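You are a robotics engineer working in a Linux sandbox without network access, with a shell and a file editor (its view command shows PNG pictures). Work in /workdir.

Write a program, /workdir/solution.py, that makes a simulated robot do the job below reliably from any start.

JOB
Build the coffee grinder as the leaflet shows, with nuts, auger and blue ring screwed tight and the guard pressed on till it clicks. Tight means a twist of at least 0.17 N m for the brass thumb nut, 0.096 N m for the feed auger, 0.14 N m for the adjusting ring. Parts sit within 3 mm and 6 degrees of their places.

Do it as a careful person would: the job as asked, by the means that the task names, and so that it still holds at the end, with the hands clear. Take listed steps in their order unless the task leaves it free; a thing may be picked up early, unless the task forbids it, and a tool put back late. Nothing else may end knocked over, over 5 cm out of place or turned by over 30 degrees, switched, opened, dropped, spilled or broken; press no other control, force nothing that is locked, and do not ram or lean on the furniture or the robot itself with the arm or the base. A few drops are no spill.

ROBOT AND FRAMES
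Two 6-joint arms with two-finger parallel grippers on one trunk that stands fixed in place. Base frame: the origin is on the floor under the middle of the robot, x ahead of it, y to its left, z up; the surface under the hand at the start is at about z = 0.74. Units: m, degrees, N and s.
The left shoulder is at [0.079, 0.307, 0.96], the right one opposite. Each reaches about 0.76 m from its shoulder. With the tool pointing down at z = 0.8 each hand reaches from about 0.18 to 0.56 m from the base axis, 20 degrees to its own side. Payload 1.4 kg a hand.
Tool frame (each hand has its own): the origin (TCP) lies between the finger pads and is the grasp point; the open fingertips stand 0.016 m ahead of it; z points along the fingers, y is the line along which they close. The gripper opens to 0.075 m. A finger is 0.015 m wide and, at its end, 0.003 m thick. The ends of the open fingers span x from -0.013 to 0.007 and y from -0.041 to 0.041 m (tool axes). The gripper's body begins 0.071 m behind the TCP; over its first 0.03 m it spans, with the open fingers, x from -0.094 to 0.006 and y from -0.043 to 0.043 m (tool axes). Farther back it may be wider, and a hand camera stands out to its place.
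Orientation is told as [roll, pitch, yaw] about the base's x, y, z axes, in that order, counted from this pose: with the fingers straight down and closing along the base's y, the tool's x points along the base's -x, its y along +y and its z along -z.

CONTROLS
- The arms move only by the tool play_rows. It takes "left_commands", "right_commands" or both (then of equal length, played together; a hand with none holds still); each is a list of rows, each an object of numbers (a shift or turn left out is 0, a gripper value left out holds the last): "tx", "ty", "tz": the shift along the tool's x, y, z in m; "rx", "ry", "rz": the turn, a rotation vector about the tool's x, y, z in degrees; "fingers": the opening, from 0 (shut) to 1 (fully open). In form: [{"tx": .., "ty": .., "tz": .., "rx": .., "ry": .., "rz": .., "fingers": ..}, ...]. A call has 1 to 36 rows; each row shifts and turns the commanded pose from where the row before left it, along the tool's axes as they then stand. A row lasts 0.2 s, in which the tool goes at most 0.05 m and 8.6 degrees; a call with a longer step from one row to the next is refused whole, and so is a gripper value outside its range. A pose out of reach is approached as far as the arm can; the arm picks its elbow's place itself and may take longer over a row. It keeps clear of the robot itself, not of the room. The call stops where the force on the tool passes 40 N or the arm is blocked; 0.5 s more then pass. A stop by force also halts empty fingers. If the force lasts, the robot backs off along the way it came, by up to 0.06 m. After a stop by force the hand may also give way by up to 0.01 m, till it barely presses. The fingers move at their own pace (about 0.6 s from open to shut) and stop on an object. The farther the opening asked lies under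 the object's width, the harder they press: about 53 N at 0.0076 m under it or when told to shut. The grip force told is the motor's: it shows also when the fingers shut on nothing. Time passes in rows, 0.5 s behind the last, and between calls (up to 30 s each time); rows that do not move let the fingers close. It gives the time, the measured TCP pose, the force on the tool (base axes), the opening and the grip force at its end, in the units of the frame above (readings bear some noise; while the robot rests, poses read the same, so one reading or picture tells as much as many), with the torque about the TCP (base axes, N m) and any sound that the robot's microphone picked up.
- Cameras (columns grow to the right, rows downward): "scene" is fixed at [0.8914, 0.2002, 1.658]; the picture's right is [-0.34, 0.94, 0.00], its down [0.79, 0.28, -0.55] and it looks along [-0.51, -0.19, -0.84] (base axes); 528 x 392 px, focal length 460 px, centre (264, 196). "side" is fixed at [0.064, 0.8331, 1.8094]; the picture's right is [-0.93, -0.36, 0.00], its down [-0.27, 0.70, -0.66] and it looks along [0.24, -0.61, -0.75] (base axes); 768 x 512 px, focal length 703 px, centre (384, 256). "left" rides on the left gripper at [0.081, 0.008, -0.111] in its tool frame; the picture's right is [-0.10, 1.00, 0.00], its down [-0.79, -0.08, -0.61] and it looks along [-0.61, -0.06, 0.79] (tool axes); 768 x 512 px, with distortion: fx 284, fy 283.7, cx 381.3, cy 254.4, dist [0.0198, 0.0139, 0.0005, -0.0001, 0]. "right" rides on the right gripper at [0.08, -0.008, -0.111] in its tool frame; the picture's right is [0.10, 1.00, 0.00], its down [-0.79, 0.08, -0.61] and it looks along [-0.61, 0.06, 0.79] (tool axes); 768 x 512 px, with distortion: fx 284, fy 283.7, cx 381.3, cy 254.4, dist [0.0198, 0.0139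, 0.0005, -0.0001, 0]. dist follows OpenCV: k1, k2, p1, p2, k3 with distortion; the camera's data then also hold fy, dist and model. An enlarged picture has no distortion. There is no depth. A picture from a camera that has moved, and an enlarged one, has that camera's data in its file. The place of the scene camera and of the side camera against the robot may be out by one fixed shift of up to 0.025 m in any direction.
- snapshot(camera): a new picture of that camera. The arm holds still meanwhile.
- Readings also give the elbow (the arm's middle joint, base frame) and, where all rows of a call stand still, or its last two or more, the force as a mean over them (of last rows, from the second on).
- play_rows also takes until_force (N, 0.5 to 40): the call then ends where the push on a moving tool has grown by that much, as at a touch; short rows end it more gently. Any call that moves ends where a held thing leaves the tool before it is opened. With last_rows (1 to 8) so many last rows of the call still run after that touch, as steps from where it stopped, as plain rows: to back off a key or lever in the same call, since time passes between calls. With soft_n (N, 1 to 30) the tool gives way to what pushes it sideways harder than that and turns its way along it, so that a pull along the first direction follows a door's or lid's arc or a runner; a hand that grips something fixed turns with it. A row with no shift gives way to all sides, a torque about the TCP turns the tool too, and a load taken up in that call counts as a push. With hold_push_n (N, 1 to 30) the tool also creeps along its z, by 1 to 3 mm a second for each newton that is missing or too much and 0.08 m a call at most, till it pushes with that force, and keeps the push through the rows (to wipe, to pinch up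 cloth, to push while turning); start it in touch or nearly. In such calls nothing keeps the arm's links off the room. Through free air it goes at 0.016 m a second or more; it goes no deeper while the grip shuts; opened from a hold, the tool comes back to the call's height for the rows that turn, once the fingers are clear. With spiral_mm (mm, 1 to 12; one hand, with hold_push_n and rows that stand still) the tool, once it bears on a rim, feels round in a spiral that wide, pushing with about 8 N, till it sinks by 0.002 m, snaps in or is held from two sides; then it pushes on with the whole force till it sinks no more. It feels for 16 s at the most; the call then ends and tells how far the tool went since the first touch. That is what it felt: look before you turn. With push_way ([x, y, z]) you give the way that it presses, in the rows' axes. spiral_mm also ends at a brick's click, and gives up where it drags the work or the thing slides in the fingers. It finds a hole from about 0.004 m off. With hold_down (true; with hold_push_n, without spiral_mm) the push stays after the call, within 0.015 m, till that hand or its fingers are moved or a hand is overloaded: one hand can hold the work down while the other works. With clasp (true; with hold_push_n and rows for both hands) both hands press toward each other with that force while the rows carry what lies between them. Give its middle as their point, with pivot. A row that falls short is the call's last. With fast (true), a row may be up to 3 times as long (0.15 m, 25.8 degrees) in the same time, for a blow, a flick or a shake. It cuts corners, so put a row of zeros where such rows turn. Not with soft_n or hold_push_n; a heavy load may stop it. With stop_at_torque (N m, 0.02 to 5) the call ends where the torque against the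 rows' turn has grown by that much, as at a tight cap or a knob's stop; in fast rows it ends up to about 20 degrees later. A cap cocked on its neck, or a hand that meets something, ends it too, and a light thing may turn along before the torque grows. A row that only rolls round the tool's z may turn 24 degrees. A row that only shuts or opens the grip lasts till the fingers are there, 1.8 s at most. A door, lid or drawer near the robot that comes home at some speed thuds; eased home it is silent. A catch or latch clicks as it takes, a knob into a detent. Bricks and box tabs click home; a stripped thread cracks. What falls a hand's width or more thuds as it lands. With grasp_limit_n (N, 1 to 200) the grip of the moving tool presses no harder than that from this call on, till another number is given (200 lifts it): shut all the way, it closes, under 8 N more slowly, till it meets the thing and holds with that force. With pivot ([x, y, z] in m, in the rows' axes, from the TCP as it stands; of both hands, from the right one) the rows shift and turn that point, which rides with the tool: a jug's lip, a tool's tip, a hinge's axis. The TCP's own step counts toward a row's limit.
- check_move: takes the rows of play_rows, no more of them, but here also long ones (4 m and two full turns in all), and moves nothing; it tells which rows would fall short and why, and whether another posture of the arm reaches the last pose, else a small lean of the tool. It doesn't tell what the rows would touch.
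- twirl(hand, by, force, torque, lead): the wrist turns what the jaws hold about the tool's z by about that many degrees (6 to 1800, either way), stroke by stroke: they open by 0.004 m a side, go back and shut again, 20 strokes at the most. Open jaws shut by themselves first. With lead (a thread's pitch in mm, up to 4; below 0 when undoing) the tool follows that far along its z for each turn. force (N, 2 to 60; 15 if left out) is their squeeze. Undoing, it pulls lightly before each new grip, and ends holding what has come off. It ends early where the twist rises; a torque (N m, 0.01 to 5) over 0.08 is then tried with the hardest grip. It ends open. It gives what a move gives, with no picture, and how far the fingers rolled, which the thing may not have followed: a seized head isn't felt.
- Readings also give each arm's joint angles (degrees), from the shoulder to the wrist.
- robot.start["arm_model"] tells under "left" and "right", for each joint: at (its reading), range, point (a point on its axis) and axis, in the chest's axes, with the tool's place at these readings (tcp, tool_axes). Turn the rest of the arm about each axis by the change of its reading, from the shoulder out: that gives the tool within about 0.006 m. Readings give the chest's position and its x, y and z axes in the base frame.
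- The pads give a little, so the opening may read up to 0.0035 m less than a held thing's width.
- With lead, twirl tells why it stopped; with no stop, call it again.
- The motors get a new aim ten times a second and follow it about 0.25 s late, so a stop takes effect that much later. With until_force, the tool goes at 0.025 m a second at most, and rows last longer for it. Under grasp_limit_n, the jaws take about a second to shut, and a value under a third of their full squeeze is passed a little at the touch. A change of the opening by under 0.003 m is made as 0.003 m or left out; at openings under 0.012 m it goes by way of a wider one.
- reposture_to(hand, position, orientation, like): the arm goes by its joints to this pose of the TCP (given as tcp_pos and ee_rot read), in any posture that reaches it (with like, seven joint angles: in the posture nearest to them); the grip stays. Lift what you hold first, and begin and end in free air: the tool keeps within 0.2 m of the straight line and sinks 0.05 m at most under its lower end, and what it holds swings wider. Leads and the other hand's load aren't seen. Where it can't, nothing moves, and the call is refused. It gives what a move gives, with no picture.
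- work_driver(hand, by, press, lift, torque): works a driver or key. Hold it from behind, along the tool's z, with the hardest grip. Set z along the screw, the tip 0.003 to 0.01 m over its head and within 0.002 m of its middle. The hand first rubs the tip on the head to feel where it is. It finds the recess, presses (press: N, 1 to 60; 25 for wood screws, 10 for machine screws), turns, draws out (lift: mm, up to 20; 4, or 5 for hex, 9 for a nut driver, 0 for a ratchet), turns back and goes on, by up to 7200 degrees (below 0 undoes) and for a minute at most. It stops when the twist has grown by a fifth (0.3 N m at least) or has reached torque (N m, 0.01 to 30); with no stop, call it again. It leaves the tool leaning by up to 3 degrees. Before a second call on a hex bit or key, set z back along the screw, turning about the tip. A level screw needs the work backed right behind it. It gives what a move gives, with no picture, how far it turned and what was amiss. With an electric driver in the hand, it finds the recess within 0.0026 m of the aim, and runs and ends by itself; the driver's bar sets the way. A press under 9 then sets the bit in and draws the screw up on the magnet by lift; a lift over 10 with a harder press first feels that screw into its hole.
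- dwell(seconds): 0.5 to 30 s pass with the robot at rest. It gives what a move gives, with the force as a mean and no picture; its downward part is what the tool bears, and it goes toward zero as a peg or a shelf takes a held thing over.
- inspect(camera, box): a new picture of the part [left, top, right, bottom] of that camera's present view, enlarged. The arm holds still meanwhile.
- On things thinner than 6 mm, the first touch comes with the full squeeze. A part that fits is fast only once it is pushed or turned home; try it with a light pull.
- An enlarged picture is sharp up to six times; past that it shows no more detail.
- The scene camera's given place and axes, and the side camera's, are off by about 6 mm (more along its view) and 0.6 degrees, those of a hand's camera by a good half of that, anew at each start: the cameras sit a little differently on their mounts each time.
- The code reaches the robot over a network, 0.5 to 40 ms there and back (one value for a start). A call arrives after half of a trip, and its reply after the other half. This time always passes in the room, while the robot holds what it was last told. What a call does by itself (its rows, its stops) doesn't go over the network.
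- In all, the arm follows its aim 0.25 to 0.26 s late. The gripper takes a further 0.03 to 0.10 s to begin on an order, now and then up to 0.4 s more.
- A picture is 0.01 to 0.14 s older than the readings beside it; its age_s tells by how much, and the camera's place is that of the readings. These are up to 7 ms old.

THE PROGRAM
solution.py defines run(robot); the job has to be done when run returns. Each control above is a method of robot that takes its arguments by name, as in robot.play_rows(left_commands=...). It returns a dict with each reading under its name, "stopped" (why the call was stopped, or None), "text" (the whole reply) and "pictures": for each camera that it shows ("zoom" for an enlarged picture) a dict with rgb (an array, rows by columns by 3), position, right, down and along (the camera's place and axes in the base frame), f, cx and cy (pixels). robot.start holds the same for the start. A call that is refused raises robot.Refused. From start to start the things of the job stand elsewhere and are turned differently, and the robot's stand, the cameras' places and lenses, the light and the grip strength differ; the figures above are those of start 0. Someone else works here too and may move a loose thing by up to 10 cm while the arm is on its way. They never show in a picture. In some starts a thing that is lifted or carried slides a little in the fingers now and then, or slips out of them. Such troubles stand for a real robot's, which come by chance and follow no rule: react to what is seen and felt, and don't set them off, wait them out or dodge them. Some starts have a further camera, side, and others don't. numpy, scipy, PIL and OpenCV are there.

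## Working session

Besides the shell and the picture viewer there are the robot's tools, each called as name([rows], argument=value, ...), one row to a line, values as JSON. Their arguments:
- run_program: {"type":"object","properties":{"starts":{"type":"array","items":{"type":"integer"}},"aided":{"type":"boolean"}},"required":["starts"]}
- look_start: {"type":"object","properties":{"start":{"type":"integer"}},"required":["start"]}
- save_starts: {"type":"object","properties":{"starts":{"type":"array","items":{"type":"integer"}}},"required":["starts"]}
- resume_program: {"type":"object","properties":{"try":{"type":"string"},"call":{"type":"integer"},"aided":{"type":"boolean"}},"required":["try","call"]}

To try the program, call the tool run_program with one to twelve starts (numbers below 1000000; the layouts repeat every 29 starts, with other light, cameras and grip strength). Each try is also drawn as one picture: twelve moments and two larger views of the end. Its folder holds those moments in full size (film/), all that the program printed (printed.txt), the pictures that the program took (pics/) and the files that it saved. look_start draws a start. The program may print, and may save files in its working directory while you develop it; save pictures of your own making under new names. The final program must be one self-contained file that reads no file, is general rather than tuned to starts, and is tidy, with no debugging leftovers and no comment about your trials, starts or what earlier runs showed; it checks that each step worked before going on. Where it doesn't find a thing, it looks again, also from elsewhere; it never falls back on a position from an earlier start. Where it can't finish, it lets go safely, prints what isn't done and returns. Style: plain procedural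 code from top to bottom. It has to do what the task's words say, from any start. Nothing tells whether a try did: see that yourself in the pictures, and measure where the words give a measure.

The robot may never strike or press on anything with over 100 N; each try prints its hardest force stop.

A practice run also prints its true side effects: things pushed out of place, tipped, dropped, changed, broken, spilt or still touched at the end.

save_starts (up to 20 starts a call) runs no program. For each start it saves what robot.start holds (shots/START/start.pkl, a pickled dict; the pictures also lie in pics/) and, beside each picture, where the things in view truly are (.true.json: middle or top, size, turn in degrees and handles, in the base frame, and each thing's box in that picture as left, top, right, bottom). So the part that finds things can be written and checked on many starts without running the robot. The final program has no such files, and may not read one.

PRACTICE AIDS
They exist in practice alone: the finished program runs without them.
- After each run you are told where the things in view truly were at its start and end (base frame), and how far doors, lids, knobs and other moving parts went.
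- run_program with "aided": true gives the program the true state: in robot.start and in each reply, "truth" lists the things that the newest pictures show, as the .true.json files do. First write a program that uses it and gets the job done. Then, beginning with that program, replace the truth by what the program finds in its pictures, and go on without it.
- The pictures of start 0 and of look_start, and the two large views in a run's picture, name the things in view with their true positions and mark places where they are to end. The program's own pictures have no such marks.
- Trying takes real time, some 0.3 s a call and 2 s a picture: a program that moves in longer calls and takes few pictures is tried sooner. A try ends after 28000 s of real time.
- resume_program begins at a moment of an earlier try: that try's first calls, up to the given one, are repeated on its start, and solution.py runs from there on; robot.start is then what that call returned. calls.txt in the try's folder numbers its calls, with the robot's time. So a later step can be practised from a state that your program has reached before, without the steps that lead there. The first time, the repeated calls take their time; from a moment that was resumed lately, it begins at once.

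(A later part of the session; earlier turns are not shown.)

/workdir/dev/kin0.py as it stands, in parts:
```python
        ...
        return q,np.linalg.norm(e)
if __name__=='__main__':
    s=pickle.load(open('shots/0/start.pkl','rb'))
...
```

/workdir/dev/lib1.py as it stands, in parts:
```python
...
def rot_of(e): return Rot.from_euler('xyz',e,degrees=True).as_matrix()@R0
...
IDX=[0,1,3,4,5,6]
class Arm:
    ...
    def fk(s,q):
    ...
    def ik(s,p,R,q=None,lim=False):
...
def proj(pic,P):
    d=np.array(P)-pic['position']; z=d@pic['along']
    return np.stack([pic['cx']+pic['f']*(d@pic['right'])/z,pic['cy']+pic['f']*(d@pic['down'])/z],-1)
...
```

View /workdir/pics/a.png

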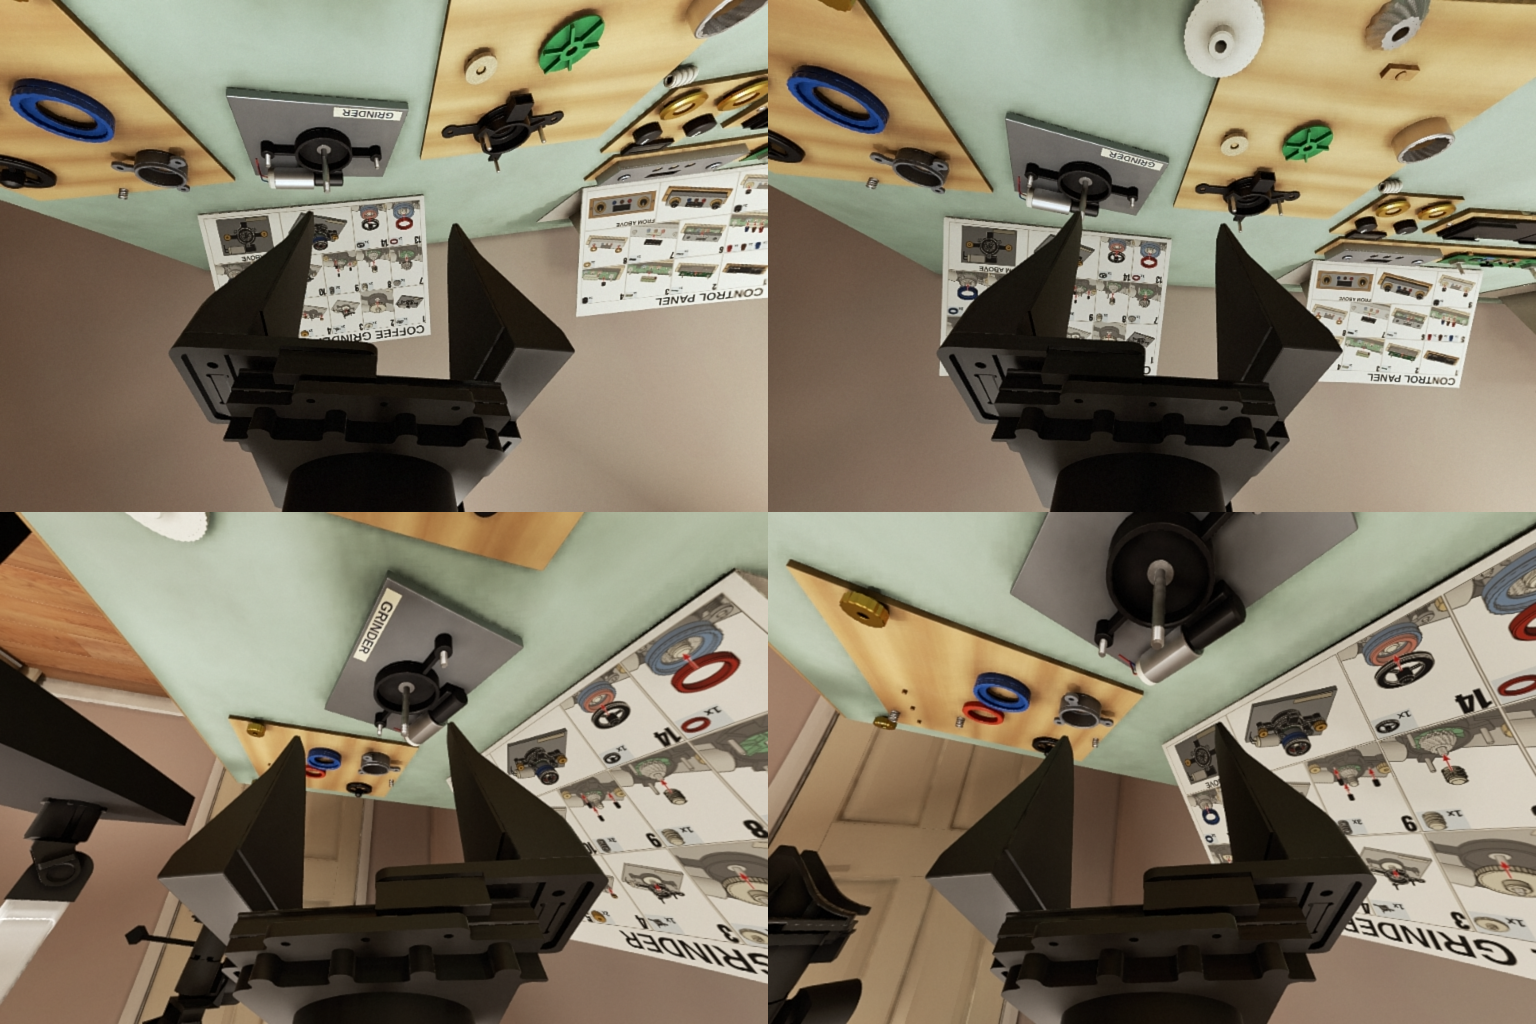

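```bash
cd /workdir; cat > dev/vis0.py <<'EOF'
import numpy as np, cv2, pickle, json, glob
from scipy.spatial.transform import Rotation as Rot
from scipy.ndimage import map_coordinates
np.set_printoptions(precision=4,suppress=True,linewidth=170)
def camR(pic): return Rot.from_matrix(np.stack([pic['right'],pic['down'],pic['along']],1)).as_matrix()
def pcam(pic,X):
    x=X[...,0]/X[...,2]; y=X[...,1]/X[...,2]
    if 'dist' in pic and pic.get('dist') is not None:
        k1,k2,p1,p2,k3=pic['dist']; r=x*x+y*y; g=1+r*(k1+r*(k2+r*k3))
        x,y=x*g+2*p1*x*y+p2*(r+2*x*x),y*g+p1*(r+2*y*y)+2*p2*x*y
    return np.stack([pic['cx']+pic['f']*x,pic['cy']+pic.get('fy',pic['f'])*y],-1)
def project(pic,P,pose=None):
    c,R=pose if pose is not None else (pic['position'],camR(pic))
    return pcam(pic,(np.asarray(P)-c)@R)
def rays(pic,uv):
    uv=np.asarray(uv,float)
    K=np.array([[pic['f'],0,pic['cx']],[0,pic.get('fy',pic['f']),pic['cy']],[0,0,1]])
    n=cv2.undistortPoints(uv.reshape(-1,1,2),K,np.array(pic.get('dist',np.zeros(5)),float)).reshape(-1,2)
    return np.c_[n,np.ones(len(n))]
def truth(s):
    seen={}
    for f in glob.glob(f'/workdir/shots/{s}/pics/*.true.json'):
        for t in json.load(open(f))['things']: seen[(t['name'],tuple(t['centre']))]=t
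    return list(seen.values())
def Rz(d): return Rot.from_euler('z',d,degrees=True).as_matrix()
def pics(run): return [e for e in pickle.load(open(f'/workdir/runs/{run}/log.pkl','rb'))['log'] if e['kind']=='pic']
def mosaic(ims,n,name,scale=1):
    ims=[i if i.ndim==3 else np.dstack([i]*3) for i in ims]
    h=max(i.shape[0] for i in ims); w=max(i.shape[1] for i in ims)
    ims=[np.pad(i,((0,h-i.shape[0]),(0,w-i.shape[1]),(0,0))) for i in ims]
    while len(ims)%n: ims.append(np.zeros_like(ims[0]))
    m=np.vstack([np.hstack(ims[i:i+n]) for i in range(0,len(ims),n)])
    if scale!=1: m=cv2.resize(m,None,fx=scale,fy=scale,interpolation=cv2.INTER_AREA if scale<1 else cv2.INTER_CUBIC)
    cv2.imwrite('/workdir/pics/'+name+'.png',m[:,:,::-1])
EOF
cat > dev/sfm.py <<'EOF'
import sys; sys.path.insert(0,'/workdir/dev')
from vis0 import *
from scipy.optimize import least_squares
from scipy.sparse import lil_matrix
run=sys.argv[1]
L=pics(run)
sift=cv2.SIFT_create(2500,contrastThreshold=0.02)
masks={}
for h in ('left','right'):
    st=np.stack([e['pic']['rgb'].max(2) for e in L if e['h']==h])
    m=(np.percentile(st,60,axis=0)<70).astype(np.uint8)
    n,lab=cv2.connectedComponents(m); m=(lab==lab[500,380]).astype(np.uint8)
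    m[330:,150:620]=1
    masks[h]=255*(1-cv2.dilate(m,np.ones((15,15))))
F=[]
for e in L:
    k,d=sift.detectAndCompute(cv2.cvtColor(e['pic']['rgb'],cv2.COLOR_RGB2GRAY),masks[e['h']])
    uv=np.array([x.pt for x in k])-0.25
    F.append((uv,d,rays(e['pic'],uv)))
bf=cv2.BFMatcher()
par={}
def find(a):
    while par.setdefault(a,a)!=a: a=par[a]
    return a
N=len(L);Rs=[camR(e['pic']) for e in L];cs=[e['pic']['position'] for e in L]
for i in range(N):
    sc=[np.linalg.norm(cs[i]-cs[j])+0.25*np.linalg.norm(Rot.from_matrix(Rs[i].T@Rs[j]).as_rotvec()) for j in range(N)]
    for j in np.argsort(sc)[1:16]:
        m=[a for a,b in bf.knnMatch(F[i][1],F[j][1],k=2) if a.distance<0.72*b.distance]
        if len(m)<20: continue
        a=np.array([x.queryIdx for x in m]);b=np.array([x.trainIdx for x in m])
        E,inl=cv2.findEssentialMat(F[i][2][a,:2],F[j][2][b,:2],np.eye(3),cv2.RANSAC,0.999,0.7/284)
        if inl is None or inl.sum()<18: continue
        for x,y in zip(a[inl[:,0]>0],b[inl[:,0]>0]): par[find((i,x))]=find((j,y))
T={}
for a in list(par): T.setdefault(find(a),[]).append(a)
T=[t for t in T.values() if len(t)>=4 and len({i for i,_ in t})==len(t)]
P=[];obs=[]
for t in T:
    A=np.zeros((3,3));b=np.zeros(3);D=[]
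    for i,k in t:
        d=Rs[i]@F[i][2][k];d/=np.linalg.norm(d);M=np.eye(3)-np.outer(d,d);A+=M;b+=M@cs[i];D.append(d)
    X=np.linalg.solve(A,b)
    if np.min(np.array(D)@np.array(D).T)>0.98: continue
    err=[np.linalg.norm(np.cross(d,(X-cs[i])/np.linalg.norm(X-cs[i]))) for (i,k),d in zip(t,D)]
    if max(err)>0.12 or min((X-cs[i])@Rs[i][:,2] for i,_ in t)<0.05: continue
    for i,k in t: obs.append((i,len(P),*F[i][2][k,:2]))
    P.append(X)
pickle.dump((np.array(P),np.array(obs)),open(f'/workdir/runs/{run}/tracks.pkl','wb'))
print(len(P),len(obs),np.bincount(np.array(obs)[:,0].astype(int)))
EOF
for s in 0 8 23; do python3 dev/sfm.py 007_start$s; done
cat > dev/ba.py <<'EOF'
import sys; sys.path.insert(0,'/workdir/dev')
from vis0 import *
import scipy.sparse as sp, scipy.sparse.linalg as sl
def skew(v):
    K=np.zeros(v.shape[:-1]+(3,3));K[...,0,1]=-v[...,2];K[...,0,2]=v[...,1];K[...,1,2]=-v[...,0];return K-np.swapaxes(K,-1,-2)
def ba(Rs,cs,P,obs):
    Rs=np.array(Rs);cs=np.array(cs);R_0=Rs.copy();c0=cs.copy();P=P.copy()
    i=obs[:,0].astype(int);k=obs[:,1].astype(int);N=len(cs);M=len(obs)
    for it,sc in enumerate([20,20,10,10,5,5,3,2,2,1,1,1,.7,.7,.7,.7,.7,.7]):
        X=np.einsum('nji,nj->ni',Rs[i],P[k]-cs[i]);z=X[:,2:]
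        r=(X[:,:2]/z-obs[:,2:])*284
        w=1/(1+(r**2).sum(1)/sc**2); w=np.sqrt(w)
        D=np.zeros((M,2,3));D[:,0,0]=D[:,1,1]=1/z[:,0];D[:,:,2]=-X[:,:2]/z**2;D*=284*w[:,None,None]
        JP=D@np.swapaxes(Rs[i],1,2);JR=JP@skew(P[k]-cs[i])
        J=np.concatenate([-JP,JR,JP],2)
        cols=np.concatenate([6*i[:,None]+np.arange(6),6*N+3*k[:,None]+np.arange(3)],1)
        A=sp.csr_matrix((J.ravel(),(np.repeat(np.arange(2*M),9),np.repeat(cols,2,0).ravel())),shape=(2*M,6*N+3*len(P)))
        pw=np.r_[np.tile([1/0.03]*3+[1/0.15]*3,N),np.full(3*len(P),3.)]**2
        pr=np.r_[np.c_[cs-c0,Rot.from_matrix(Rs@np.swapaxes(R_0,1,2)).as_rotvec()].ravel(),np.zeros(3*len(P))]
        d=-sl.spsolve((A.T@A+sp.diags(pw)).tocsc(),A.T@(r*w[:,None]).ravel()+pw*pr)
        dc=d[:6*N].reshape(N,6);cs+=dc[:,:3];Rs=Rot.from_rotvec(dc[:,3:]).as_matrix()@Rs;P+=d[6*N:].reshape(-1,3)
    print('median px',np.median(np.linalg.norm(r,axis=1)))
    return Rs,cs,P
if __name__=='__main__':
    run=sys.argv[1];L=pics(run)
    P,obs=pickle.load(open(f'/workdir/runs/{run}/tracks.pkl','rb'))
    R_0=np.array([camR(e['pic']) for e in L]);c0=np.array([e['pic']['position'] for e in L])
    Rs,cs,P=ba(R_0,c0,P,obs)
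    pickle.dump((Rs,cs,P),open(f'/workdir/runs/{run}/ba.pkl','wb'))
    d=np.c_[(cs-c0)*1e3,Rot.from_matrix(np.swapaxes(R_0,1,2)@Rs).as_rotvec(degrees=True)]
    for a in (d[:30],d[30:]): print(a.mean(0),a.std(0))
EOF
for s in 0 8 23; do python3 dev/ba.py 007_start$s; done
```

```text
2552 18608 [400 378 287 359 208 254 420 464 248 332 311 429 396 298 211 341 266 239 187 211 297 330 328 190 334  44 429 185 348 432 386 229 130 240 332 426 247 455 494 464 176 435
 336 215 343 348 155 487 200 449 364 436 422 364 155 387 159 316 190 112]
2254 16448 [260 404 411 477 164 437 532 493 486 379 275 190 415 460 172 448 311 242 414 609 324 465 366 467 549 183 172 472 504 487 200 110 155 108 118 163 167 174 208 170 136 157
 143 179 154 290 138 198 221 192 160 116  21 368 161 150   4 101 252 166]
1723 11827 [150 188 210 379 391 142 421 401  63 388 319 144 293 315 250 239 387 234 209 291 190 135   8 219 333 307 351 486 238 341  89  26  27 172  72 146 173 174 151 155  98  82
 105 182  72 118 180 142 145 133  89 197  47 103 157  89 147 132 145 257]
median px 0.2208219125658829
[-5.5568  3.5803  5.787  -2.4809 -0.3912  1.575 ] [7.5168 5.3675 7.6197 2.0066 1.4245 2.5352]
[ 5.5281 -3.5892 -5.7739  0.675   1.5323 -1.227 ] [4.1231 2.8297 4.7976 0.7453 0.392  0.4024]
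median px 0.2564703354981473
[-1.8647 -0.6732  0.753   0.2399  0.9002 -1.9318] [3.4648 1.672  1.477  0.6466 0.2706 0.1912]
[ 1.8605  0.6739 -0.7505  0.5462 -0.5555  0.8495] [1.7579 3.6859 2.8596 0.5947 0.5296 0.7953]
median px 0.25735282719075425
[-0.9722 -3.9003 -5.0409  1.4211  0.4314 -2.7975] [2.0751 3.5349 3.8512 1.5724 0.8605 1.225 ]
[ 0.9774  3.8978  5.041   1.3783 -0.6177  0.8287] [2.0666 4.9322 2.1181 0.8772 0.8841 1.5234]
```

```bash
cd /workdir; cat > dev/fitk.py <<'EOF'
import sys; sys.path.insert(0,'/workdir/dev')
from vis0 import *
from lib1 import Arm,rot_of,IDX
from scipy.optimize import least_squares
np.set_printoptions(precision=2,suppress=True,linewidth=170)
def load(run):
    D=pickle.load(open(f'/workdir/runs/{run}/log.pkl','rb'))
    L=[e for e in D['log'] if e['kind']=='pic']
    Rs,cs,P=pickle.load(open(f'/workdir/runs/{run}/ba.pkl','rb'))
    _,obs=pickle.load(open(f'/workdir/runs/{run}/tracks.pkl','rb'))
    cnt=np.bincount(obs[:,0].astype(int))
    arms={h:Arm(D['model'][h],np.array([0,0,.96])) for h in ('left','right')}
    out=[]
    for e,R,c,n in zip(L,Rs,cs,cnt):
        h=e['h'];a=arms[h];q=np.radians(e['r'][h+'_joint angles'])[IDX]
        p=np.array(e['r'][h+'_tcp_pos']);Rt=rot_of(e['r'][h+'_ee_rot'])
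        pf,Rf,J,Pj=a.fk(q)
        qc,_=a.ik(*e['cmd'],q); qm,_=a.ik(p,Rt,q)
        out.append(dict(h=h,q=q,qm=qm,qc=qc,p=p,R=Rt,J=J,Pj=Pj,c0=e['pic']['position'],Rc0=camR(e['pic']),c=c,Rc=R,n=n,fkerr=np.r_[(pf-p)*1e3,Rot.from_matrix(Rf@Rt.T).as_rotvec(degrees=True)]))
    return out,arms
if __name__=='__main__':
  for run in sys.argv[1:]:
    E,arms=load(run)
    print(run,'fk err',np.std([e['fkerr'] for e in E],0),np.abs([e['fkerr'] for e in E]).max(0))
    E=[e for e in E if e['n']>80]
    def res(x):
        r=[]
        for e in E:
            k=0 if e['h']=='right' else 1
            a=arms[e['h']];y=x[7+12*k:19+12*k]
            p0,R_0,_,_=a.fk(e['qm']);p1,R1,_,_=a.fk(e['qm']+np.radians(y[:6]))
            c=p1+R1@(R_0.T@(e['c0']-p0)+y[6:9]*1e-3);Rc=R1@Rot.from_rotvec(y[9:12],degrees=True).as_matrix()@R_0.T@e['Rc0']
            G=Rot.from_rotvec(x[3:6],degrees=True).as_matrix();o=np.array([.4,0,.9])
            r.append(np.r_[(o+G@(e['c']-o)*(1+x[6]*.01)+x[:3]*1e-3-c)*1e3,3*Rot.from_matrix(G@e['Rc']@Rc.T).as_rotvec(degrees=True)])
        return np.r_[np.ravel(r),x*np.r_[[.01]*7,[.05]*6,[.1]*3,[1]*3,[.05]*6,[.1]*3,[1]*3]]
    s=least_squares(res,np.zeros(31),loss='soft_l1')
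    print(s.x[:7]);print(s.x[7:19]);print(s.x[19:])
    r=s.fun[:-31].reshape(-1,6)/[1,1,1,3,3,3]
    for h in ('right','left'): print(h,'res std',r[[e['h']==h for e in E]].std(0))
    for e,rr in list(zip(E,r))[:12]:
        dq=np.degrees(np.linalg.solve(e['J'],np.r_[rr[:3]*1e-3-np.cross(np.radians(rr[3:]),e['c']-e['p']),np.radians(rr[3:])]))
        print(np.degrees(e['q']).round(0),'cmd-q',np.degrees(e['qc']-e['qm']),'res dq',dq)
EOF
python3 dev/fitk.py 007_start0 007_start8 007_start23
```

```text
007_start0 fk err [0.24 0.27 0.31 0.05 0.05 0.04] [0.6  0.61 0.71 0.12 0.14 0.11]
[ 9.08 25.36 -3.21  2.5  -1.22 -0.59  0.52]
[ 1.82  0.15  0.56 -6.97 -1.79  4.38  1.92 -0.46 -5.87  0.28  0.26  0.03]
[-2.54  1.02 -0.16  0.19  1.46 -2.12 -4.06  3.9  -0.66 -0.16  0.4  -0.11]
right res std [4.01 2.42 6.73 0.84 1.34 0.09]
left res std [0.49 0.98 0.59 0.08 0.12 0.09]
[ 14.  42.  53.  74.  67. -61.] cmd-q [-0.32  0.79  0.25 -0.17 -0.52 -0.28] res dq [ 0.06 -0.49  0.76 -0.4   0.11 -0.01]
[ 54.  26.  82.  50. 116.  52.] cmd-q [ 0.08  0.88 -1.03  0.78  0.45  0.52] res dq [-0.08  0.24 -0.09 -0.02 -0.14 -0.05]
[ 39.   0. 123.  23.  90.  -6.] cmd-q [-0.35 -0.52  0.41 -0.27 -0.36 -0.39] res dq [-0.1  -0.05 -0.05  0.06 -0.19 -0.11]
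[ 41.  11.  98.  42. 107.  32.] cmd-q [ 0.16  0.81 -0.98  0.65  0.58  0.62] res dq [-0.08  0.07 -0.07 -0.03 -0.13 -0.  ]
[ 53.   6. 105.  39. 104.  32.] cmd-q [ 0.24 -0.54  0.3  -0.37 -0.25  0.66] res dq [-0.14  0.01 -0.09  0.15 -0.05 -0.14]
[ 46.  42.  58.  64. 111.  54.] cmd-q [-0.41  0.99 -0.36  0.32  0.01  0.27] res dq [ 0.23  0.27 -0.35 -0.06 -0.    0.02]
[ 25.  38.  60.  67.  80. -32.] cmd-q [-0.37  0.69 -0.33  0.37 -0.58 -0.51] res dq [ 0.01 -0.44  0.83 -0.4   0.01 -0.01]
[ 30.  55.  32.  76.  87. -20.] cmd-q [ 0.12 -0.01  0.19 -0.83  0.27  0.38] res dq [-0.19  1.79 -8.05  2.33 -0.29  0.04]
[ 57.  35.  65.  63. 113.  46.] cmd-q [ 0.17  2.37 -2.27  1.84  0.66  0.68] res dq [-0.04 -0.72  5.22 -1.62  0.17 -0.12]
[37. 27. 83. 50. 83. -3.] cmd-q [-0.33 -0.64 -0.31  0.04 -0.55 -0.55] res dq [ 0.03  0.13 -0.3   0.24  0.15  0.12]
[ 36.  22. 100.  30.  78.  -6.] cmd-q [-0.37 -0.81  0.65 -0.48 -0.43 -0.55] res dq [-0.08  0.17 -0.27  0.3  -0.   -0.11]
[30. 35. 78. 37. 86. -7.] cmd-q [-0.21  1.   -0.85  0.26  0.44 -0.37] res dq [ 0.1  -0.07  0.23 -0.07 -0.04  0.04]
007_start8 fk err [0.21 0.25 0.28 0.05 0.05 0.05] [0.54 0.65 0.85 0.15 0.13 0.11]
[ 3.61 -4.9  -4.07 -1.16 -0.33  0.61  0.45]
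[ 0.53  0.68  0.43 -0.73  1.9  -2.53  2.4  -0.94 -5.85 -0.11  0.15 -0.  ]
[-0.05  0.72  0.15 -0.45 -0.87 -0.28 -2.19 -0.41  4.61 -0.41 -0.28  0.02]
right res std [0.59 0.78 0.27 0.08 0.07 0.09]
left res std [0.66 0.64 0.37 0.07 0.09 0.1 ]
[ 53.  35.  68.  58. 102.  48.] cmd-q [ 0.03  0.69 -0.23 -0.51  0.51  0.5 ] res dq [-0.02 -0.06  0.04  0.01 -0.03 -0.02]
[ 39.  54.  41.  70.  84. -38.] cmd-q [-0.42  0.75 -0.64  0.6  -0.44 -0.25] res dq [-0.08  0.21 -0.42  0.26 -0.16 -0.01]
[ 52.  23.  88.  40. 106.  30.] cmd-q [ 0.27 -1.3   0.92 -0.49  0.61  0.55] res dq [-0.06  0.04  0.09 -0.06 -0.03 -0.12]
[ 34.   3. 120.  26.  73. -32.] cmd-q [-0.11 -1.4   0.57  0.97 -0.4  -0.29] res dq [ 0.2  -0.05  0.06 -0.09  0.16  0.08]
[ 64.  26.  94.  46. 123.  80.] cmd-q [ 0.18  0.82 -0.45  0.14  0.6   0.49] res dq [ 0.03  0.23 -0.42  0.32  0.04  0.11]
[ 37.  51.  39.  80.  87. -37.] cmd-q [-0.33  2.01 -2.65  1.39 -0.42 -0.33] res dq [ 0.05 -0.14  0.22 -0.16  0.03  0.04]
[ 36.  11. 100.  37.  85.  -4.] cmd-q [-0.33 -0.67  0.1  -0.17  0.29  0.68] res dq [-0.02 -0.13  0.15 -0.   -0.11 -0.11]
[ 50.   5. 106.  36.  91.  13.] cmd-q [ 0.27 -0.45 -0.22 -0.19  0.38  0.4 ] res dq [ 0.14 -0.1   0.02  0.08  0.08 -0.07]
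[43. 35. 72. 47. 91.  3.] cmd-q [-0.36  0.95 -1.02  0.59  0.19 -0.53] res dq [ 0.18 -0.17  0.28 -0.09 -0.    0.04]
[ 56.  34.  70.  57. 109.  32.] cmd-q [ 0.07 -0.49 -0.3   0.38  0.48  0.54] res dq [-0.09 -0.    0.07 -0.01 -0.11 -0.11]
[ 36.  33.  71.  65.  71. -46.] cmd-q [-0.34  0.84 -0.82  0.31 -0.42 -0.2 ] res dq [ 0.05  0.06 -0.18  0.1   0.03  0.01]
[ 33.  33.  82.  54.  61. -51.] cmd-q [-0.37 -0.62 -0.13 -0.02 -0.91 -0.54] res dq [ 0.13  0.18 -0.15 -0.01  0.09  0.08]
007_start23 fk err [0.2  0.25 0.29 0.04 0.05 0.06] [0.57 0.63 0.76 0.12 0.13 0.13]
[-5.77  1.29 -7.98  0.    1.64  0.84  2.22]
[ 0.54  0.78  0.31  1.83  1.4  -2.49  4.74  0.92  3.37 -0.09  0.07 -0.03]
[-0.16  0.7   0.34  2.5  -0.31 -0.34 -1.29  1.48 -4.82 -0.02  0.11 -0.04]
right res std [0.44 0.75 0.45 0.08 0.09 0.1 ]
left res std [0.37 0.79 0.48 0.07 0.13 0.11]
[50. 31. 70. 65. 95. 51.] cmd-q [ 0.12  0.97 -0.54  0.15  0.4   0.21] res dq [-0.03 -0.19  0.23 -0.12 -0.01 -0.03]
[ 54.  40.  60.  70. 110.  80.] cmd-q [ 0.23  0.74 -0.45  0.35  0.3   0.59] res dq [-0.07  0.07 -0.08  0.08 -0.09 -0.08]
[ 55.  33.  72.  63. 121.  70.] cmd-q [ 0.23 -0.82  0.52 -0.43  0.19 -0.54] res dq [-0.04  0.22 -0.1   0.05 -0.04  0.1 ]
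[ 36.   1. 122.  24.  79. -22.] cmd-q [-0.26 -0.47  0.26  0.59 -0.17 -0.48] res dq [ 0.12  0.02 -0.01  0.02  0.11  0.02]
[ 41.   1. 124.  24.  86. -10.] cmd-q [ 0.18 -0.16  0.24  0.09  0.02  0.43] res dq [-0.25 -0.11  0.01  0.08 -0.12 -0.15]
[ 65.  35.  80.  66. 126. 107.] cmd-q [ 0.2   1.28 -1.45  0.7   0.35  0.21] res dq [ 0.    0.33 -0.37  0.    0.05  0.18]
[ 34.  -3. 128.  23.  80. -16.] cmd-q [-0.56 -0.3  -0.48  1.04 -0.37 -0.44] res dq [ 0.15 -0.13  0.1  -0.17  0.15  0.11]
[ 36.  -2. 126.  25.  86. -15.] cmd-q [ 0.19  0.74 -1.09  1.01  0.51  0.44] res dq [-0.24 -0.18  0.14 -0.03 -0.15 -0.11]
[ 36.  10. 100.  37.  90.   4.] cmd-q [ 0.28 -0.58  0.22 -0.21  0.44  0.54] res dq [-0.21 -0.04  0.05  0.11 -0.23 -0.21]
[ 53.   6. 104.  39. 103.  32.] cmd-q [ 0.26 -0.28  0.33  0.35  0.33  0.65] res dq [ 0.06 -0.05 -0.01  0.02  0.03 -0.1 ]
[ 23.   6. 106.  58.  62. -57.] cmd-q [-0.17  0.83 -1.06  0.69 -0.11  0.1 ] res dq [ 0.09 -0.18  0.05 -0.06  0.1   0.05]
[ 50.   4. 122.  25. 102.  15.] cmd-q [ 0.48  0.93 -0.48  0.15  0.52  0.66] res dq [-0.   -0.03 -0.02  0.09 -0.07 -0.12]
```

```bash
cd /workdir; cat > dev/fitk2.py <<'EOF'
import sys; sys.path.insert(0,'/workdir/dev')
from fitk import *
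run=sys.argv[1]
E,arms=load(run)
for i,e in enumerate(E[:30]):
    d=np.r_[(e['c']-e['c0'])*1e3,Rot.from_matrix(e['Rc']@e['Rc0'].T).as_rotvec(degrees=True)]
    print(i,e['n'],np.degrees(e['q']).round(0),'cmd-q',np.degrees(e['qc']-e['qm']).round(1),d.round(1),e['p'].round(3))
EOF
python3 dev/fitk2.py 007_start0; cat runs/007_start0/printed.txt
```

```text
0 400 [ 14.  42.  53.  74.  67. -61.] cmd-q [-0.3  0.8  0.2 -0.2 -0.5 -0.3] [ 3.4  2.   9.7  1.  -2.8 -1. ] [ 0.51 -0.16  0.96]
1 378 [ 54.  26.  82.  50. 116.  52.] cmd-q [ 0.1  0.9 -1.   0.8  0.4  0.5] [-13.4   8.5   6.2   5.8  -0.2  -0.7] [0.36 0.04 0.95]
2 287 [ 39.   0. 123.  23.  90.  -6.] cmd-q [-0.4 -0.5  0.4 -0.3 -0.4 -0.4] [-6.  -1.1 11.1  4.3 -0.7 -0.2] [ 0.34 -0.08  0.92]
3 359 [ 41.  11.  98.  42. 107.  32.] cmd-q [ 0.2  0.8 -1.   0.7  0.6  0.6] [-5.4  7.6  9.2  5.1 -1.5 -0.4] [ 0.39 -0.06  0.97]
4 208 [ 53.   6. 105.  39. 104.  32.] cmd-q [ 0.2 -0.5  0.3 -0.4 -0.2  0.7] [-10.8   3.9  11.4   5.2   0.3  -0.4] [ 0.31 -0.    0.97]
5 254 [ 46.  42.  58.  64. 111.  54.] cmd-q [-0.4  1.  -0.4  0.3  0.   0.3] [-11.2  11.8   3.    5.2  -1.6  -0.9] [0.42 0.03 0.93]
6 420 [ 25.  38.  60.  67.  80. -32.] cmd-q [-0.4  0.7 -0.3  0.4 -0.6 -0.5] [-2.6  4.2  3.5  2.2 -2.5 -1.2] [ 0.47 -0.1   0.95]
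7 464 [ 30.  55.  32.  76.  87. -20.] cmd-q [ 0.1 -0.   0.2 -0.8  0.3  0.4] [ 1.5 10.2 14.5  5.2 -5.5 -1.3] [ 0.5  -0.05  0.94]
8 248 [ 57.  35.  65.  63. 113.  46.] cmd-q [ 0.2  2.4 -2.3  1.8  0.7  0.7] [-21.1  -1.6 -11.4   3.    1.2  -1.1] [0.34 0.07 0.95]
9 332 [37. 27. 83. 50. 83. -3.] cmd-q [-0.3 -0.6 -0.3  0.  -0.6 -0.5] [-7.   3.5  4.9  3.1 -1.1 -1.1] [ 0.39 -0.03  0.93]
10 311 [ 36.  22. 100.  30.  78.  -6.] cmd-q [-0.4 -0.8  0.7 -0.5 -0.4 -0.6] [-7.  -0.6  8.1  3.2 -0.6 -0.4] [ 0.4  -0.02  0.9 ]
11 429 [30. 35. 78. 37. 86. -7.] cmd-q [-0.2  1.  -0.9  0.3  0.4 -0.4] [-7.1  4.4  4.2  3.6 -1.7 -0.4] [ 0.49 -0.04  0.91]
12 396 [ 49.  37.  61.  57. 112.  39.] cmd-q [ 0.2  0.7 -0.5  0.4  0.3  0.8] [-13.4  11.2   2.5   5.4  -0.9  -0.4] [0.42 0.05 0.97]
13 298 [27. 35. 67. 52. 80. -2.] cmd-q [-0.1  1.1 -0.8  0.4 -0.6 -0.4] [-3.8  4.8  4.8  2.9 -1.8 -0.8] [ 0.48 -0.06  0.95]
14 211 [ 26.  36.  66.  66.  77. -64.] cmd-q [-0.2 -0.3  0.4  0.5  0.3 -0.5] [-2.3  2.5  6.7  2.1 -2.3 -1.4] [ 0.47 -0.1   0.94]
15 341 [ 23.  48.  46.  76.  73. -35.] cmd-q [-0.2  1.1 -0.2 -0.  -0.4  0.3] [-3.6  2.7  2.8  1.6 -2.5 -1.2] [ 0.48 -0.09  0.93]
16 266 [ 13.  24.  91.  38.  69. -46.] cmd-q [-0.1 -0.7 -0.   0.4 -0.4 -0.4] [-13.5  -5.8  -6.6   0.7   1.4  -0.5] [ 0.5  -0.17  0.93]
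17 239 [34. 34. 67. 66. 97. 21.] cmd-q [ 0.2  1.1 -1.   0.7  0.4  0.3] [-3.8  8.   1.4  3.6 -2.4 -1.5] [ 0.43 -0.06  0.95]
18 187 [ 20.  12. 106.  34.  80.  -4.] cmd-q [-0.3 -0.3  0.4 -0.  -0.6 -0.5] [ 1.7  0.6 11.6  2.6 -2.3 -0.5] [ 0.42 -0.14  0.92]
19 211 [ 14.  12. 100.  37.  75. -24.] cmd-q [-0.3  0.3 -0.9  0.7 -0.7 -0.7] [ 4.2  0.6 12.4  2.3 -2.6 -0.2] [ 0.45 -0.17  0.95]
20 297 [ 34.  15. 102.  30.  98.  10.] cmd-q [ 0.2  0.8 -1.1 -0.2  0.5  0.6] [-4.6  4.2  8.5  4.5 -1.7 -0.1] [ 0.42 -0.07  0.93]
21 330 [ 10.  27.  86.  46.  61. -45.] cmd-q [-0.2  1.3 -1.4  0.9 -0.5 -0.6] [ 4.6 -1.9 11.9  1.  -2.3 -0.4] [ 0.49 -0.17  0.92]
22 328 [ 30.  42.  62.  57.  75. -22.] cmd-q [ 0.1  1.5 -1.9  0.8  0.4  0.6] [-5.4  1.8  2.9  2.4 -1.4 -1. ] [ 0.47 -0.03  0.92]
23 190 [ 27.  46.  42.  80.  75. -61.] cmd-q [-0.4  0.8 -1.   0.6  0.1 -0.6] [-4.5  2.3  2.6  2.  -2.1 -1.4] [ 0.48 -0.08  0.97]
24 334 [ 38.  51.  34.  76. 104.  33.] cmd-q [ 0.2  1.8 -2.8  1.4  0.4  0.4] [-7.1 11.7  6.3  6.  -3.8 -1. ] [0.47 0.   0.97]
25 44 [30. 28. 83. 40. 84.  2.] cmd-q [-0.3  0.5 -0.8  1.  -0.3 -0.6] [-27.6 -12.1 -17.8  -0.4   3.7  -0.6] [ 0.45 -0.04  0.93]
26 429 [ 30.  10. 104.  40.  78. -33.] cmd-q [-0.4 -0.3 -0.7  0.8 -0.5 -0.5] [-1.7  0.2 10.   3.  -1.5 -0.6] [ 0.39 -0.1   0.94]
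27 185 [ 19.  50.  49.  78.  66. -74.] cmd-q [-0.4  0.4 -0.3 -0.6 -0.6 -0.6] [ 9.5  3.4 22.4  2.  -5.6 -1.3] [ 0.5  -0.12  0.91]
28 348 [ 45.  30.  85.  41. 117.  35.] cmd-q [ 0.   1.2 -1.7  1.3  0.2  0.5] [-9.6  8.   2.9  5.5 -1.7 -0.5] [ 0.42 -0.01  0.91]
29 432 [ 30.  55.  37.  74.  88. -16.] cmd-q [-0.4  0.9 -1.9  0.5 -0.5 -0.6] [ 1.2 12.4 13.9  4.9 -5.8 -1.4] [ 0.49 -0.06  0.92]
302.9691381454468 137.9
```

```bash
cd /workdir; cat > dev/fitk3.py <<'EOF'
import sys; sys.path.insert(0,'/workdir/dev')
from fitk import *
from ba import ba
def pred(e,y,arms,extra):
    a=arms[e['h']]
    dq=y[:6].copy()
    if extra is not None:
        dq=dq-extra[:6]*np.tanh(np.degrees(e['qc']-e['qm'])/0.15)+extra[6:12]*e['tau']
    p0,R_0,_,_=a.fk(e['qm']);p1,R1,_,_=a.fk(e['qm']+np.radians(dq))
    return p1+R1@(R_0.T@(e['c0']-p0)+y[6:9]*1e-3),R1@Rot.from_rotvec(y[9:12],degrees=True).as_matrix()@R_0.T@e['Rc0']
def fit(E,arms,ex):
    def res(x):
        r=[]
        for e in E:
            k=0 if e['h']=='right' else 1
            c,Rc=pred(e,x[7+12*k:19+12*k],arms,x[31:] if ex else None)
            G=Rot.from_rotvec(x[3:6],degrees=True).as_matrix();o=np.array([.4,0,.9])
            r.append(np.r_[(o+G@(e['c']-o)*(1+x[6]*.01)+x[:3]*1e-3-c)*1e3,4*Rot.from_matrix(G@e['Rc']@Rc.T).as_rotvec(degrees=True)])
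        return np.r_[np.ravel(r),x*np.r_[[.01]*7,[.05]*6,[.1]*3,[1]*3,[.05]*6,[.1]*3,[1]*3,[1]*12]]
    s=least_squares(res,np.zeros(43),loss='cauchy',x_scale='jac',max_nfev=25)
    return s.x,s.fun[:-43].reshape(-1,6)/[1,1,1,4,4,4]
for run in sys.argv[1:]:
    E,arms=load(run)
    for e in E:
        P=np.vstack([e['Pj'],e['p']]);A=e['J'][3:].T
        m=[0,1.5,1.0,.45,.4,.7];com=(P[:-1]+P[1:])/2
        e['tau']=np.array([sum(A[j]@np.cross(com[k]-P[j],[0,0,-9.81*m[k]]) for k in range(j,6)) for j in range(6)])
    x,r=fit([e for e in E if e['n']>80],arms,False)
    pp=[pred(e,x[7:19] if e['h']=='right' else x[19:31],arms,None) for e in E]
    P,obs=pickle.load(open(f'/workdir/runs/{run}/tracks.pkl','rb'))
    i=obs[:,0].astype(int);k=obs[:,1].astype(int)
    Rs=np.array([p[1] for p in pp]);cs=np.array([p[0] for p in pp])
    d=np.einsum('nij,nj->ni',Rs[i],np.c_[obs[:,2:],np.ones(len(obs))]);d/=np.linalg.norm(d,axis=1)[:,None]
    M=np.eye(3)-d[:,:,None]*d[:,None,:];A=np.zeros((len(P),3,3));b=np.zeros((len(P),3));np.add.at(A,k,M);np.add.at(b,k,np.einsum('nij,nj->ni',M,cs[i]))
    P=np.linalg.solve(A,b[...,None])[...,0]
    X=np.einsum('nji,nj->ni',Rs[i],P[k]-cs[i]);er=np.linalg.norm(X[:,:2]/X[:,2:]-obs[:,2:],axis=1)*284
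    bad=np.zeros(len(P),bool);bad[k[er>3]]=True
    obs=obs[~bad[k]]
    Rs,cs,P=ba(Rs,cs,P,obs)
    cnt=np.bincount(obs[:,0].astype(int),minlength=len(E))
    for e,R,c,n in zip(E,Rs,cs,cnt): e['Rc']=R;e['c']=c;e['n']=n
    E=[e for e in E if e['n']>70]
    for ex in (False,True):
        x,r=fit(E,arms,ex)
        print(run,ex,x[:7],'\n R',x[7:19],'\n L',x[19:31],'\n ex',x[31:])
        for h in ('right','left'): print(h,'res std',r[[e['h']==h for e in E]].std(0))
EOF
python3 dev/fitk3.py 007_start0 007_start8 007_start23
```

```text
median px 0.23384925938065104
007_start0 False [-6.35 -8.81  1.76 -0.57 -0.42 -0.95 -0.18] 
 R [ 1.29  0.35 -1.03 -4.42 -2.3   4.49 11.19 -2.49 -3.51  0.8  -1.46  0.08] 
 L [-1.44  0.36  0.19 -0.04  1.3  -1.11 -3.15  5.    2.63 -0.25  0.22  0.55] 
 ex [0. 0. 0. 0. 0. 0. 0. 0. 0. 0. 0. 0.]
right res std [0.38 0.93 0.96 0.02 0.04 0.15]
left res std [0.45 0.99 0.6  0.08 0.12 0.1 ]
007_start0 True [ -8.35 -10.88   0.86  -0.6   -0.17  -0.79   0.01] 
 R [ 0.99  0.2  -0.3  -1.17 -0.93  2.77  5.27 11.17 -3.17 -0.12 -3.23  0.72] 
 L [-1.3   0.28  0.04 -0.02  1.14 -0.78 -2.25  4.03  1.89 -0.44  0.13  0.57] 
 ex [ 0.16  0.04  0.01  0.01  0.1   0.09 -0.    0.04  0.    0.19  0.41  0.05]
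right res std [1.48 1.18 0.43 0.2  0.19 0.33]
left res std [0.49 0.43 0.59 0.07 0.09 0.05]
median px 0.24849046303319414
007_start8 False [ 0.03 -0.35  0.46  0.   -0.02  0.    0.14] 
 R [ 0.49  0.62  0.5  -0.75  1.9  -2.59  2.37 -0.94 -6.   -0.1   0.17  0.  ] 
 L [-0.04  0.72  0.25 -0.55 -0.9  -0.23 -2.5  -0.74  4.07 -0.43 -0.3   0.03] 
 ex [0. 0. 0. 0. 0. 0. 0. 0. 0. 0. 0. 0.]
right res std [0.58 0.77 0.29 0.09 0.07 0.09]
left res std [0.6  0.62 0.38 0.08 0.09 0.08]
007_start8 True [-0.27 -0.59  1.08 -0.   -0.02  0.03  0.04] 
 R [ 0.49  0.33 -0.47 -0.53  1.9  -2.59  3.19 -0.98 -5.35 -0.1   0.07 -0.  ] 
 L [ 0.04  0.47 -0.9  -0.12 -0.9  -0.16 -1.46 -0.61  5.58 -0.44 -0.4   0.02] 
 ex [ 0.13  0.03  0.01 -0.01  0.06  0.07  0.    0.03  0.12  0.26  0.36 -0.05]
right res std [0.52 0.48 0.31 0.05 0.06 0.08]
left res std [0.5  0.44 0.33 0.05 0.07 0.06]
median px 0.24024564527357672
007_start23 False [-0.11 -0.55  0.41  0.01 -0.02  0.08 -0.08] 
 R [ 0.54  0.67  0.34  1.9   1.38 -2.58  4.51  0.55  3.82 -0.09  0.06 -0.03] 
 L [-0.18  0.67  0.3   2.56 -0.35 -0.23 -1.49  0.92 -4.92 -0.04  0.08 -0.02] 
 ex [0. 0. 0. 0. 0. 0. 0. 0. 0. 0. 0. 0.]
right res std [0.47 0.74 0.48 0.09 0.1  0.1 ]
left res std [0.37 0.82 0.46 0.06 0.1  0.1 ]
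007_start23 True [-0.96 -0.38  1.93 -0.04  0.04  0.13 -0.1 ] 
 R [ 0.61  0.4   0.3   2.25  1.36 -2.57  5.21  0.72  3.64 -0.08 -0.02 -0.03] 
 L [-0.09  0.3   0.5   2.68 -0.41 -0.1  -1.13  1.07 -5.42 -0.07  0.03 -0.02] 
 ex [ 0.14  0.06  0.01  0.02  0.06  0.08 -0.    0.04 -0.07  0.32  0.4  -0.06]
right res std [0.21 0.29 0.33 0.06 0.08 0.08]
left res std [0.3  0.57 0.38 0.05 0.07 0.08]
```

```bash
cd /workdir
python3 - <<'EOF'
import sys; sys.path.insert(0,'/workdir/dev')
from vis0 import *
for s in range(0,29,3):
    d=pickle.load(open(f'shots/{s}/start.pkl','rb'))
    for h in ('right',):
        m=d['arm_model'][h];p=d['pictures'][h];R=np.array(m['tool_axes']).T
        pt=np.array(m['point']);ax=np.array(m['axis'])
        im=p['rgb'].max(2)
        print(s,h,R.T@(p['position']-np.array(m['tcp'])-[0,0,.96]),(R.T@camR(p))[:,2],p['f'],p['cx'],p['cy'],p['dist'],pt[0],R.T@(pt[6]-m['tcp']),R.T@ax[6])
ims=[pickle.load(open(f'shots/{s}/start.pkl','rb'))['pictures']['right']['rgb'][150:420,150:620] for s in (1,2,3,4,5,6)]
mosaic(ims,3,'a')
EOF
```

```text
0 right [ 0.0819 -0.0083 -0.1111] [-0.6098  0.0584  0.7905] 284.0 381.3 254.4 [ 0.0198  0.0139  0.0005 -0.0001  0.    ] [ 0.06   -0.3    -0.0409] [-0.044  -0.     -0.1311] [-0.      0.      1.0001]
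3 right [ 0.0817 -0.0071 -0.1108] [-0.61    0.0605  0.7901] 284.0 381.3 254.4 [ 0.0198  0.0139  0.0005 -0.0001  0.    ] [ 0.06   -0.3    -0.0409] [-0.0439 -0.     -0.1309] [-0.     -0.0001  1.    ]
6 right [ 0.0811 -0.0068 -0.111 ] [-0.6083  0.059   0.7915] 284.0 381.3 254.4 [ 0.0198  0.0139  0.0005 -0.0001  0.    ] [ 0.06   -0.3    -0.0409] [-0.044   0.0001 -0.131 ] [-0.      0.0001  0.9999]
9 right [ 0.0808 -0.0089 -0.111 ] [-0.6096  0.0595  0.7905] 284.0 381.3 254.4 [ 0.0198  0.0139  0.0005 -0.0001  0.    ] [ 0.06   -0.3    -0.0409] [-0.044   0.0001 -0.131 ] [-0. -0.  1.]
12 right [ 0.0794 -0.008  -0.111 ] [-0.6093  0.0609  0.7906] 284.0 381.3 254.4 [ 0.0198  0.0139  0.0005 -0.0001  0.    ] [ 0.06   -0.3    -0.0409] [-0.044  0.    -0.131] [ 0.0001 -0.      1.0001]
15 right [ 0.0802 -0.0087 -0.1111] [-0.6098  0.0589  0.7903] 284.0 381.3 254.4 [ 0.0198  0.0139  0.0005 -0.0001  0.    ] [ 0.06   -0.3    -0.0409] [-0.044  0.    -0.131] [ 0.     -0.      0.9999]
18 right [ 0.0807 -0.0081 -0.1102] [-0.6097  0.0604  0.7904] 284.0 381.3 254.4 [ 0.0198  0.0139  0.0005 -0.0001  0.    ] [ 0.06   -0.3    -0.0409] [-0.044  0.    -0.131] [-0.     -0.      1.0001]
21 right [ 0.0805 -0.0066 -0.1107] [-0.6095  0.0606  0.7905] 284.0 381.3 254.4 [ 0.0198  0.0139  0.0005 -0.0001  0.    ] [ 0.06   -0.3    -0.0409] [-0.044   0.     -0.1309] [-0.     -0.      1.0001]
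24 right [ 0.0792 -0.0074 -0.1111] [-0.609   0.0595  0.7909] 284.0 381.3 254.4 [ 0.0198  0.0139  0.0005 -0.0001  0.    ] [ 0.06   -0.3    -0.0409] [-0.044 -0.    -0.131] [-0.     -0.      0.9999]
27 right [ 0.0813 -0.0076 -0.111 ] [-0.6091  0.0612  0.7908] 284.0 381.3 254.4 [ 0.0198  0.0139  0.0005 -0.0001  0.    ] [ 0.06   -0.3    -0.0409] [-0.044 -0.    -0.131] [-0.      0.      1.0001]
```

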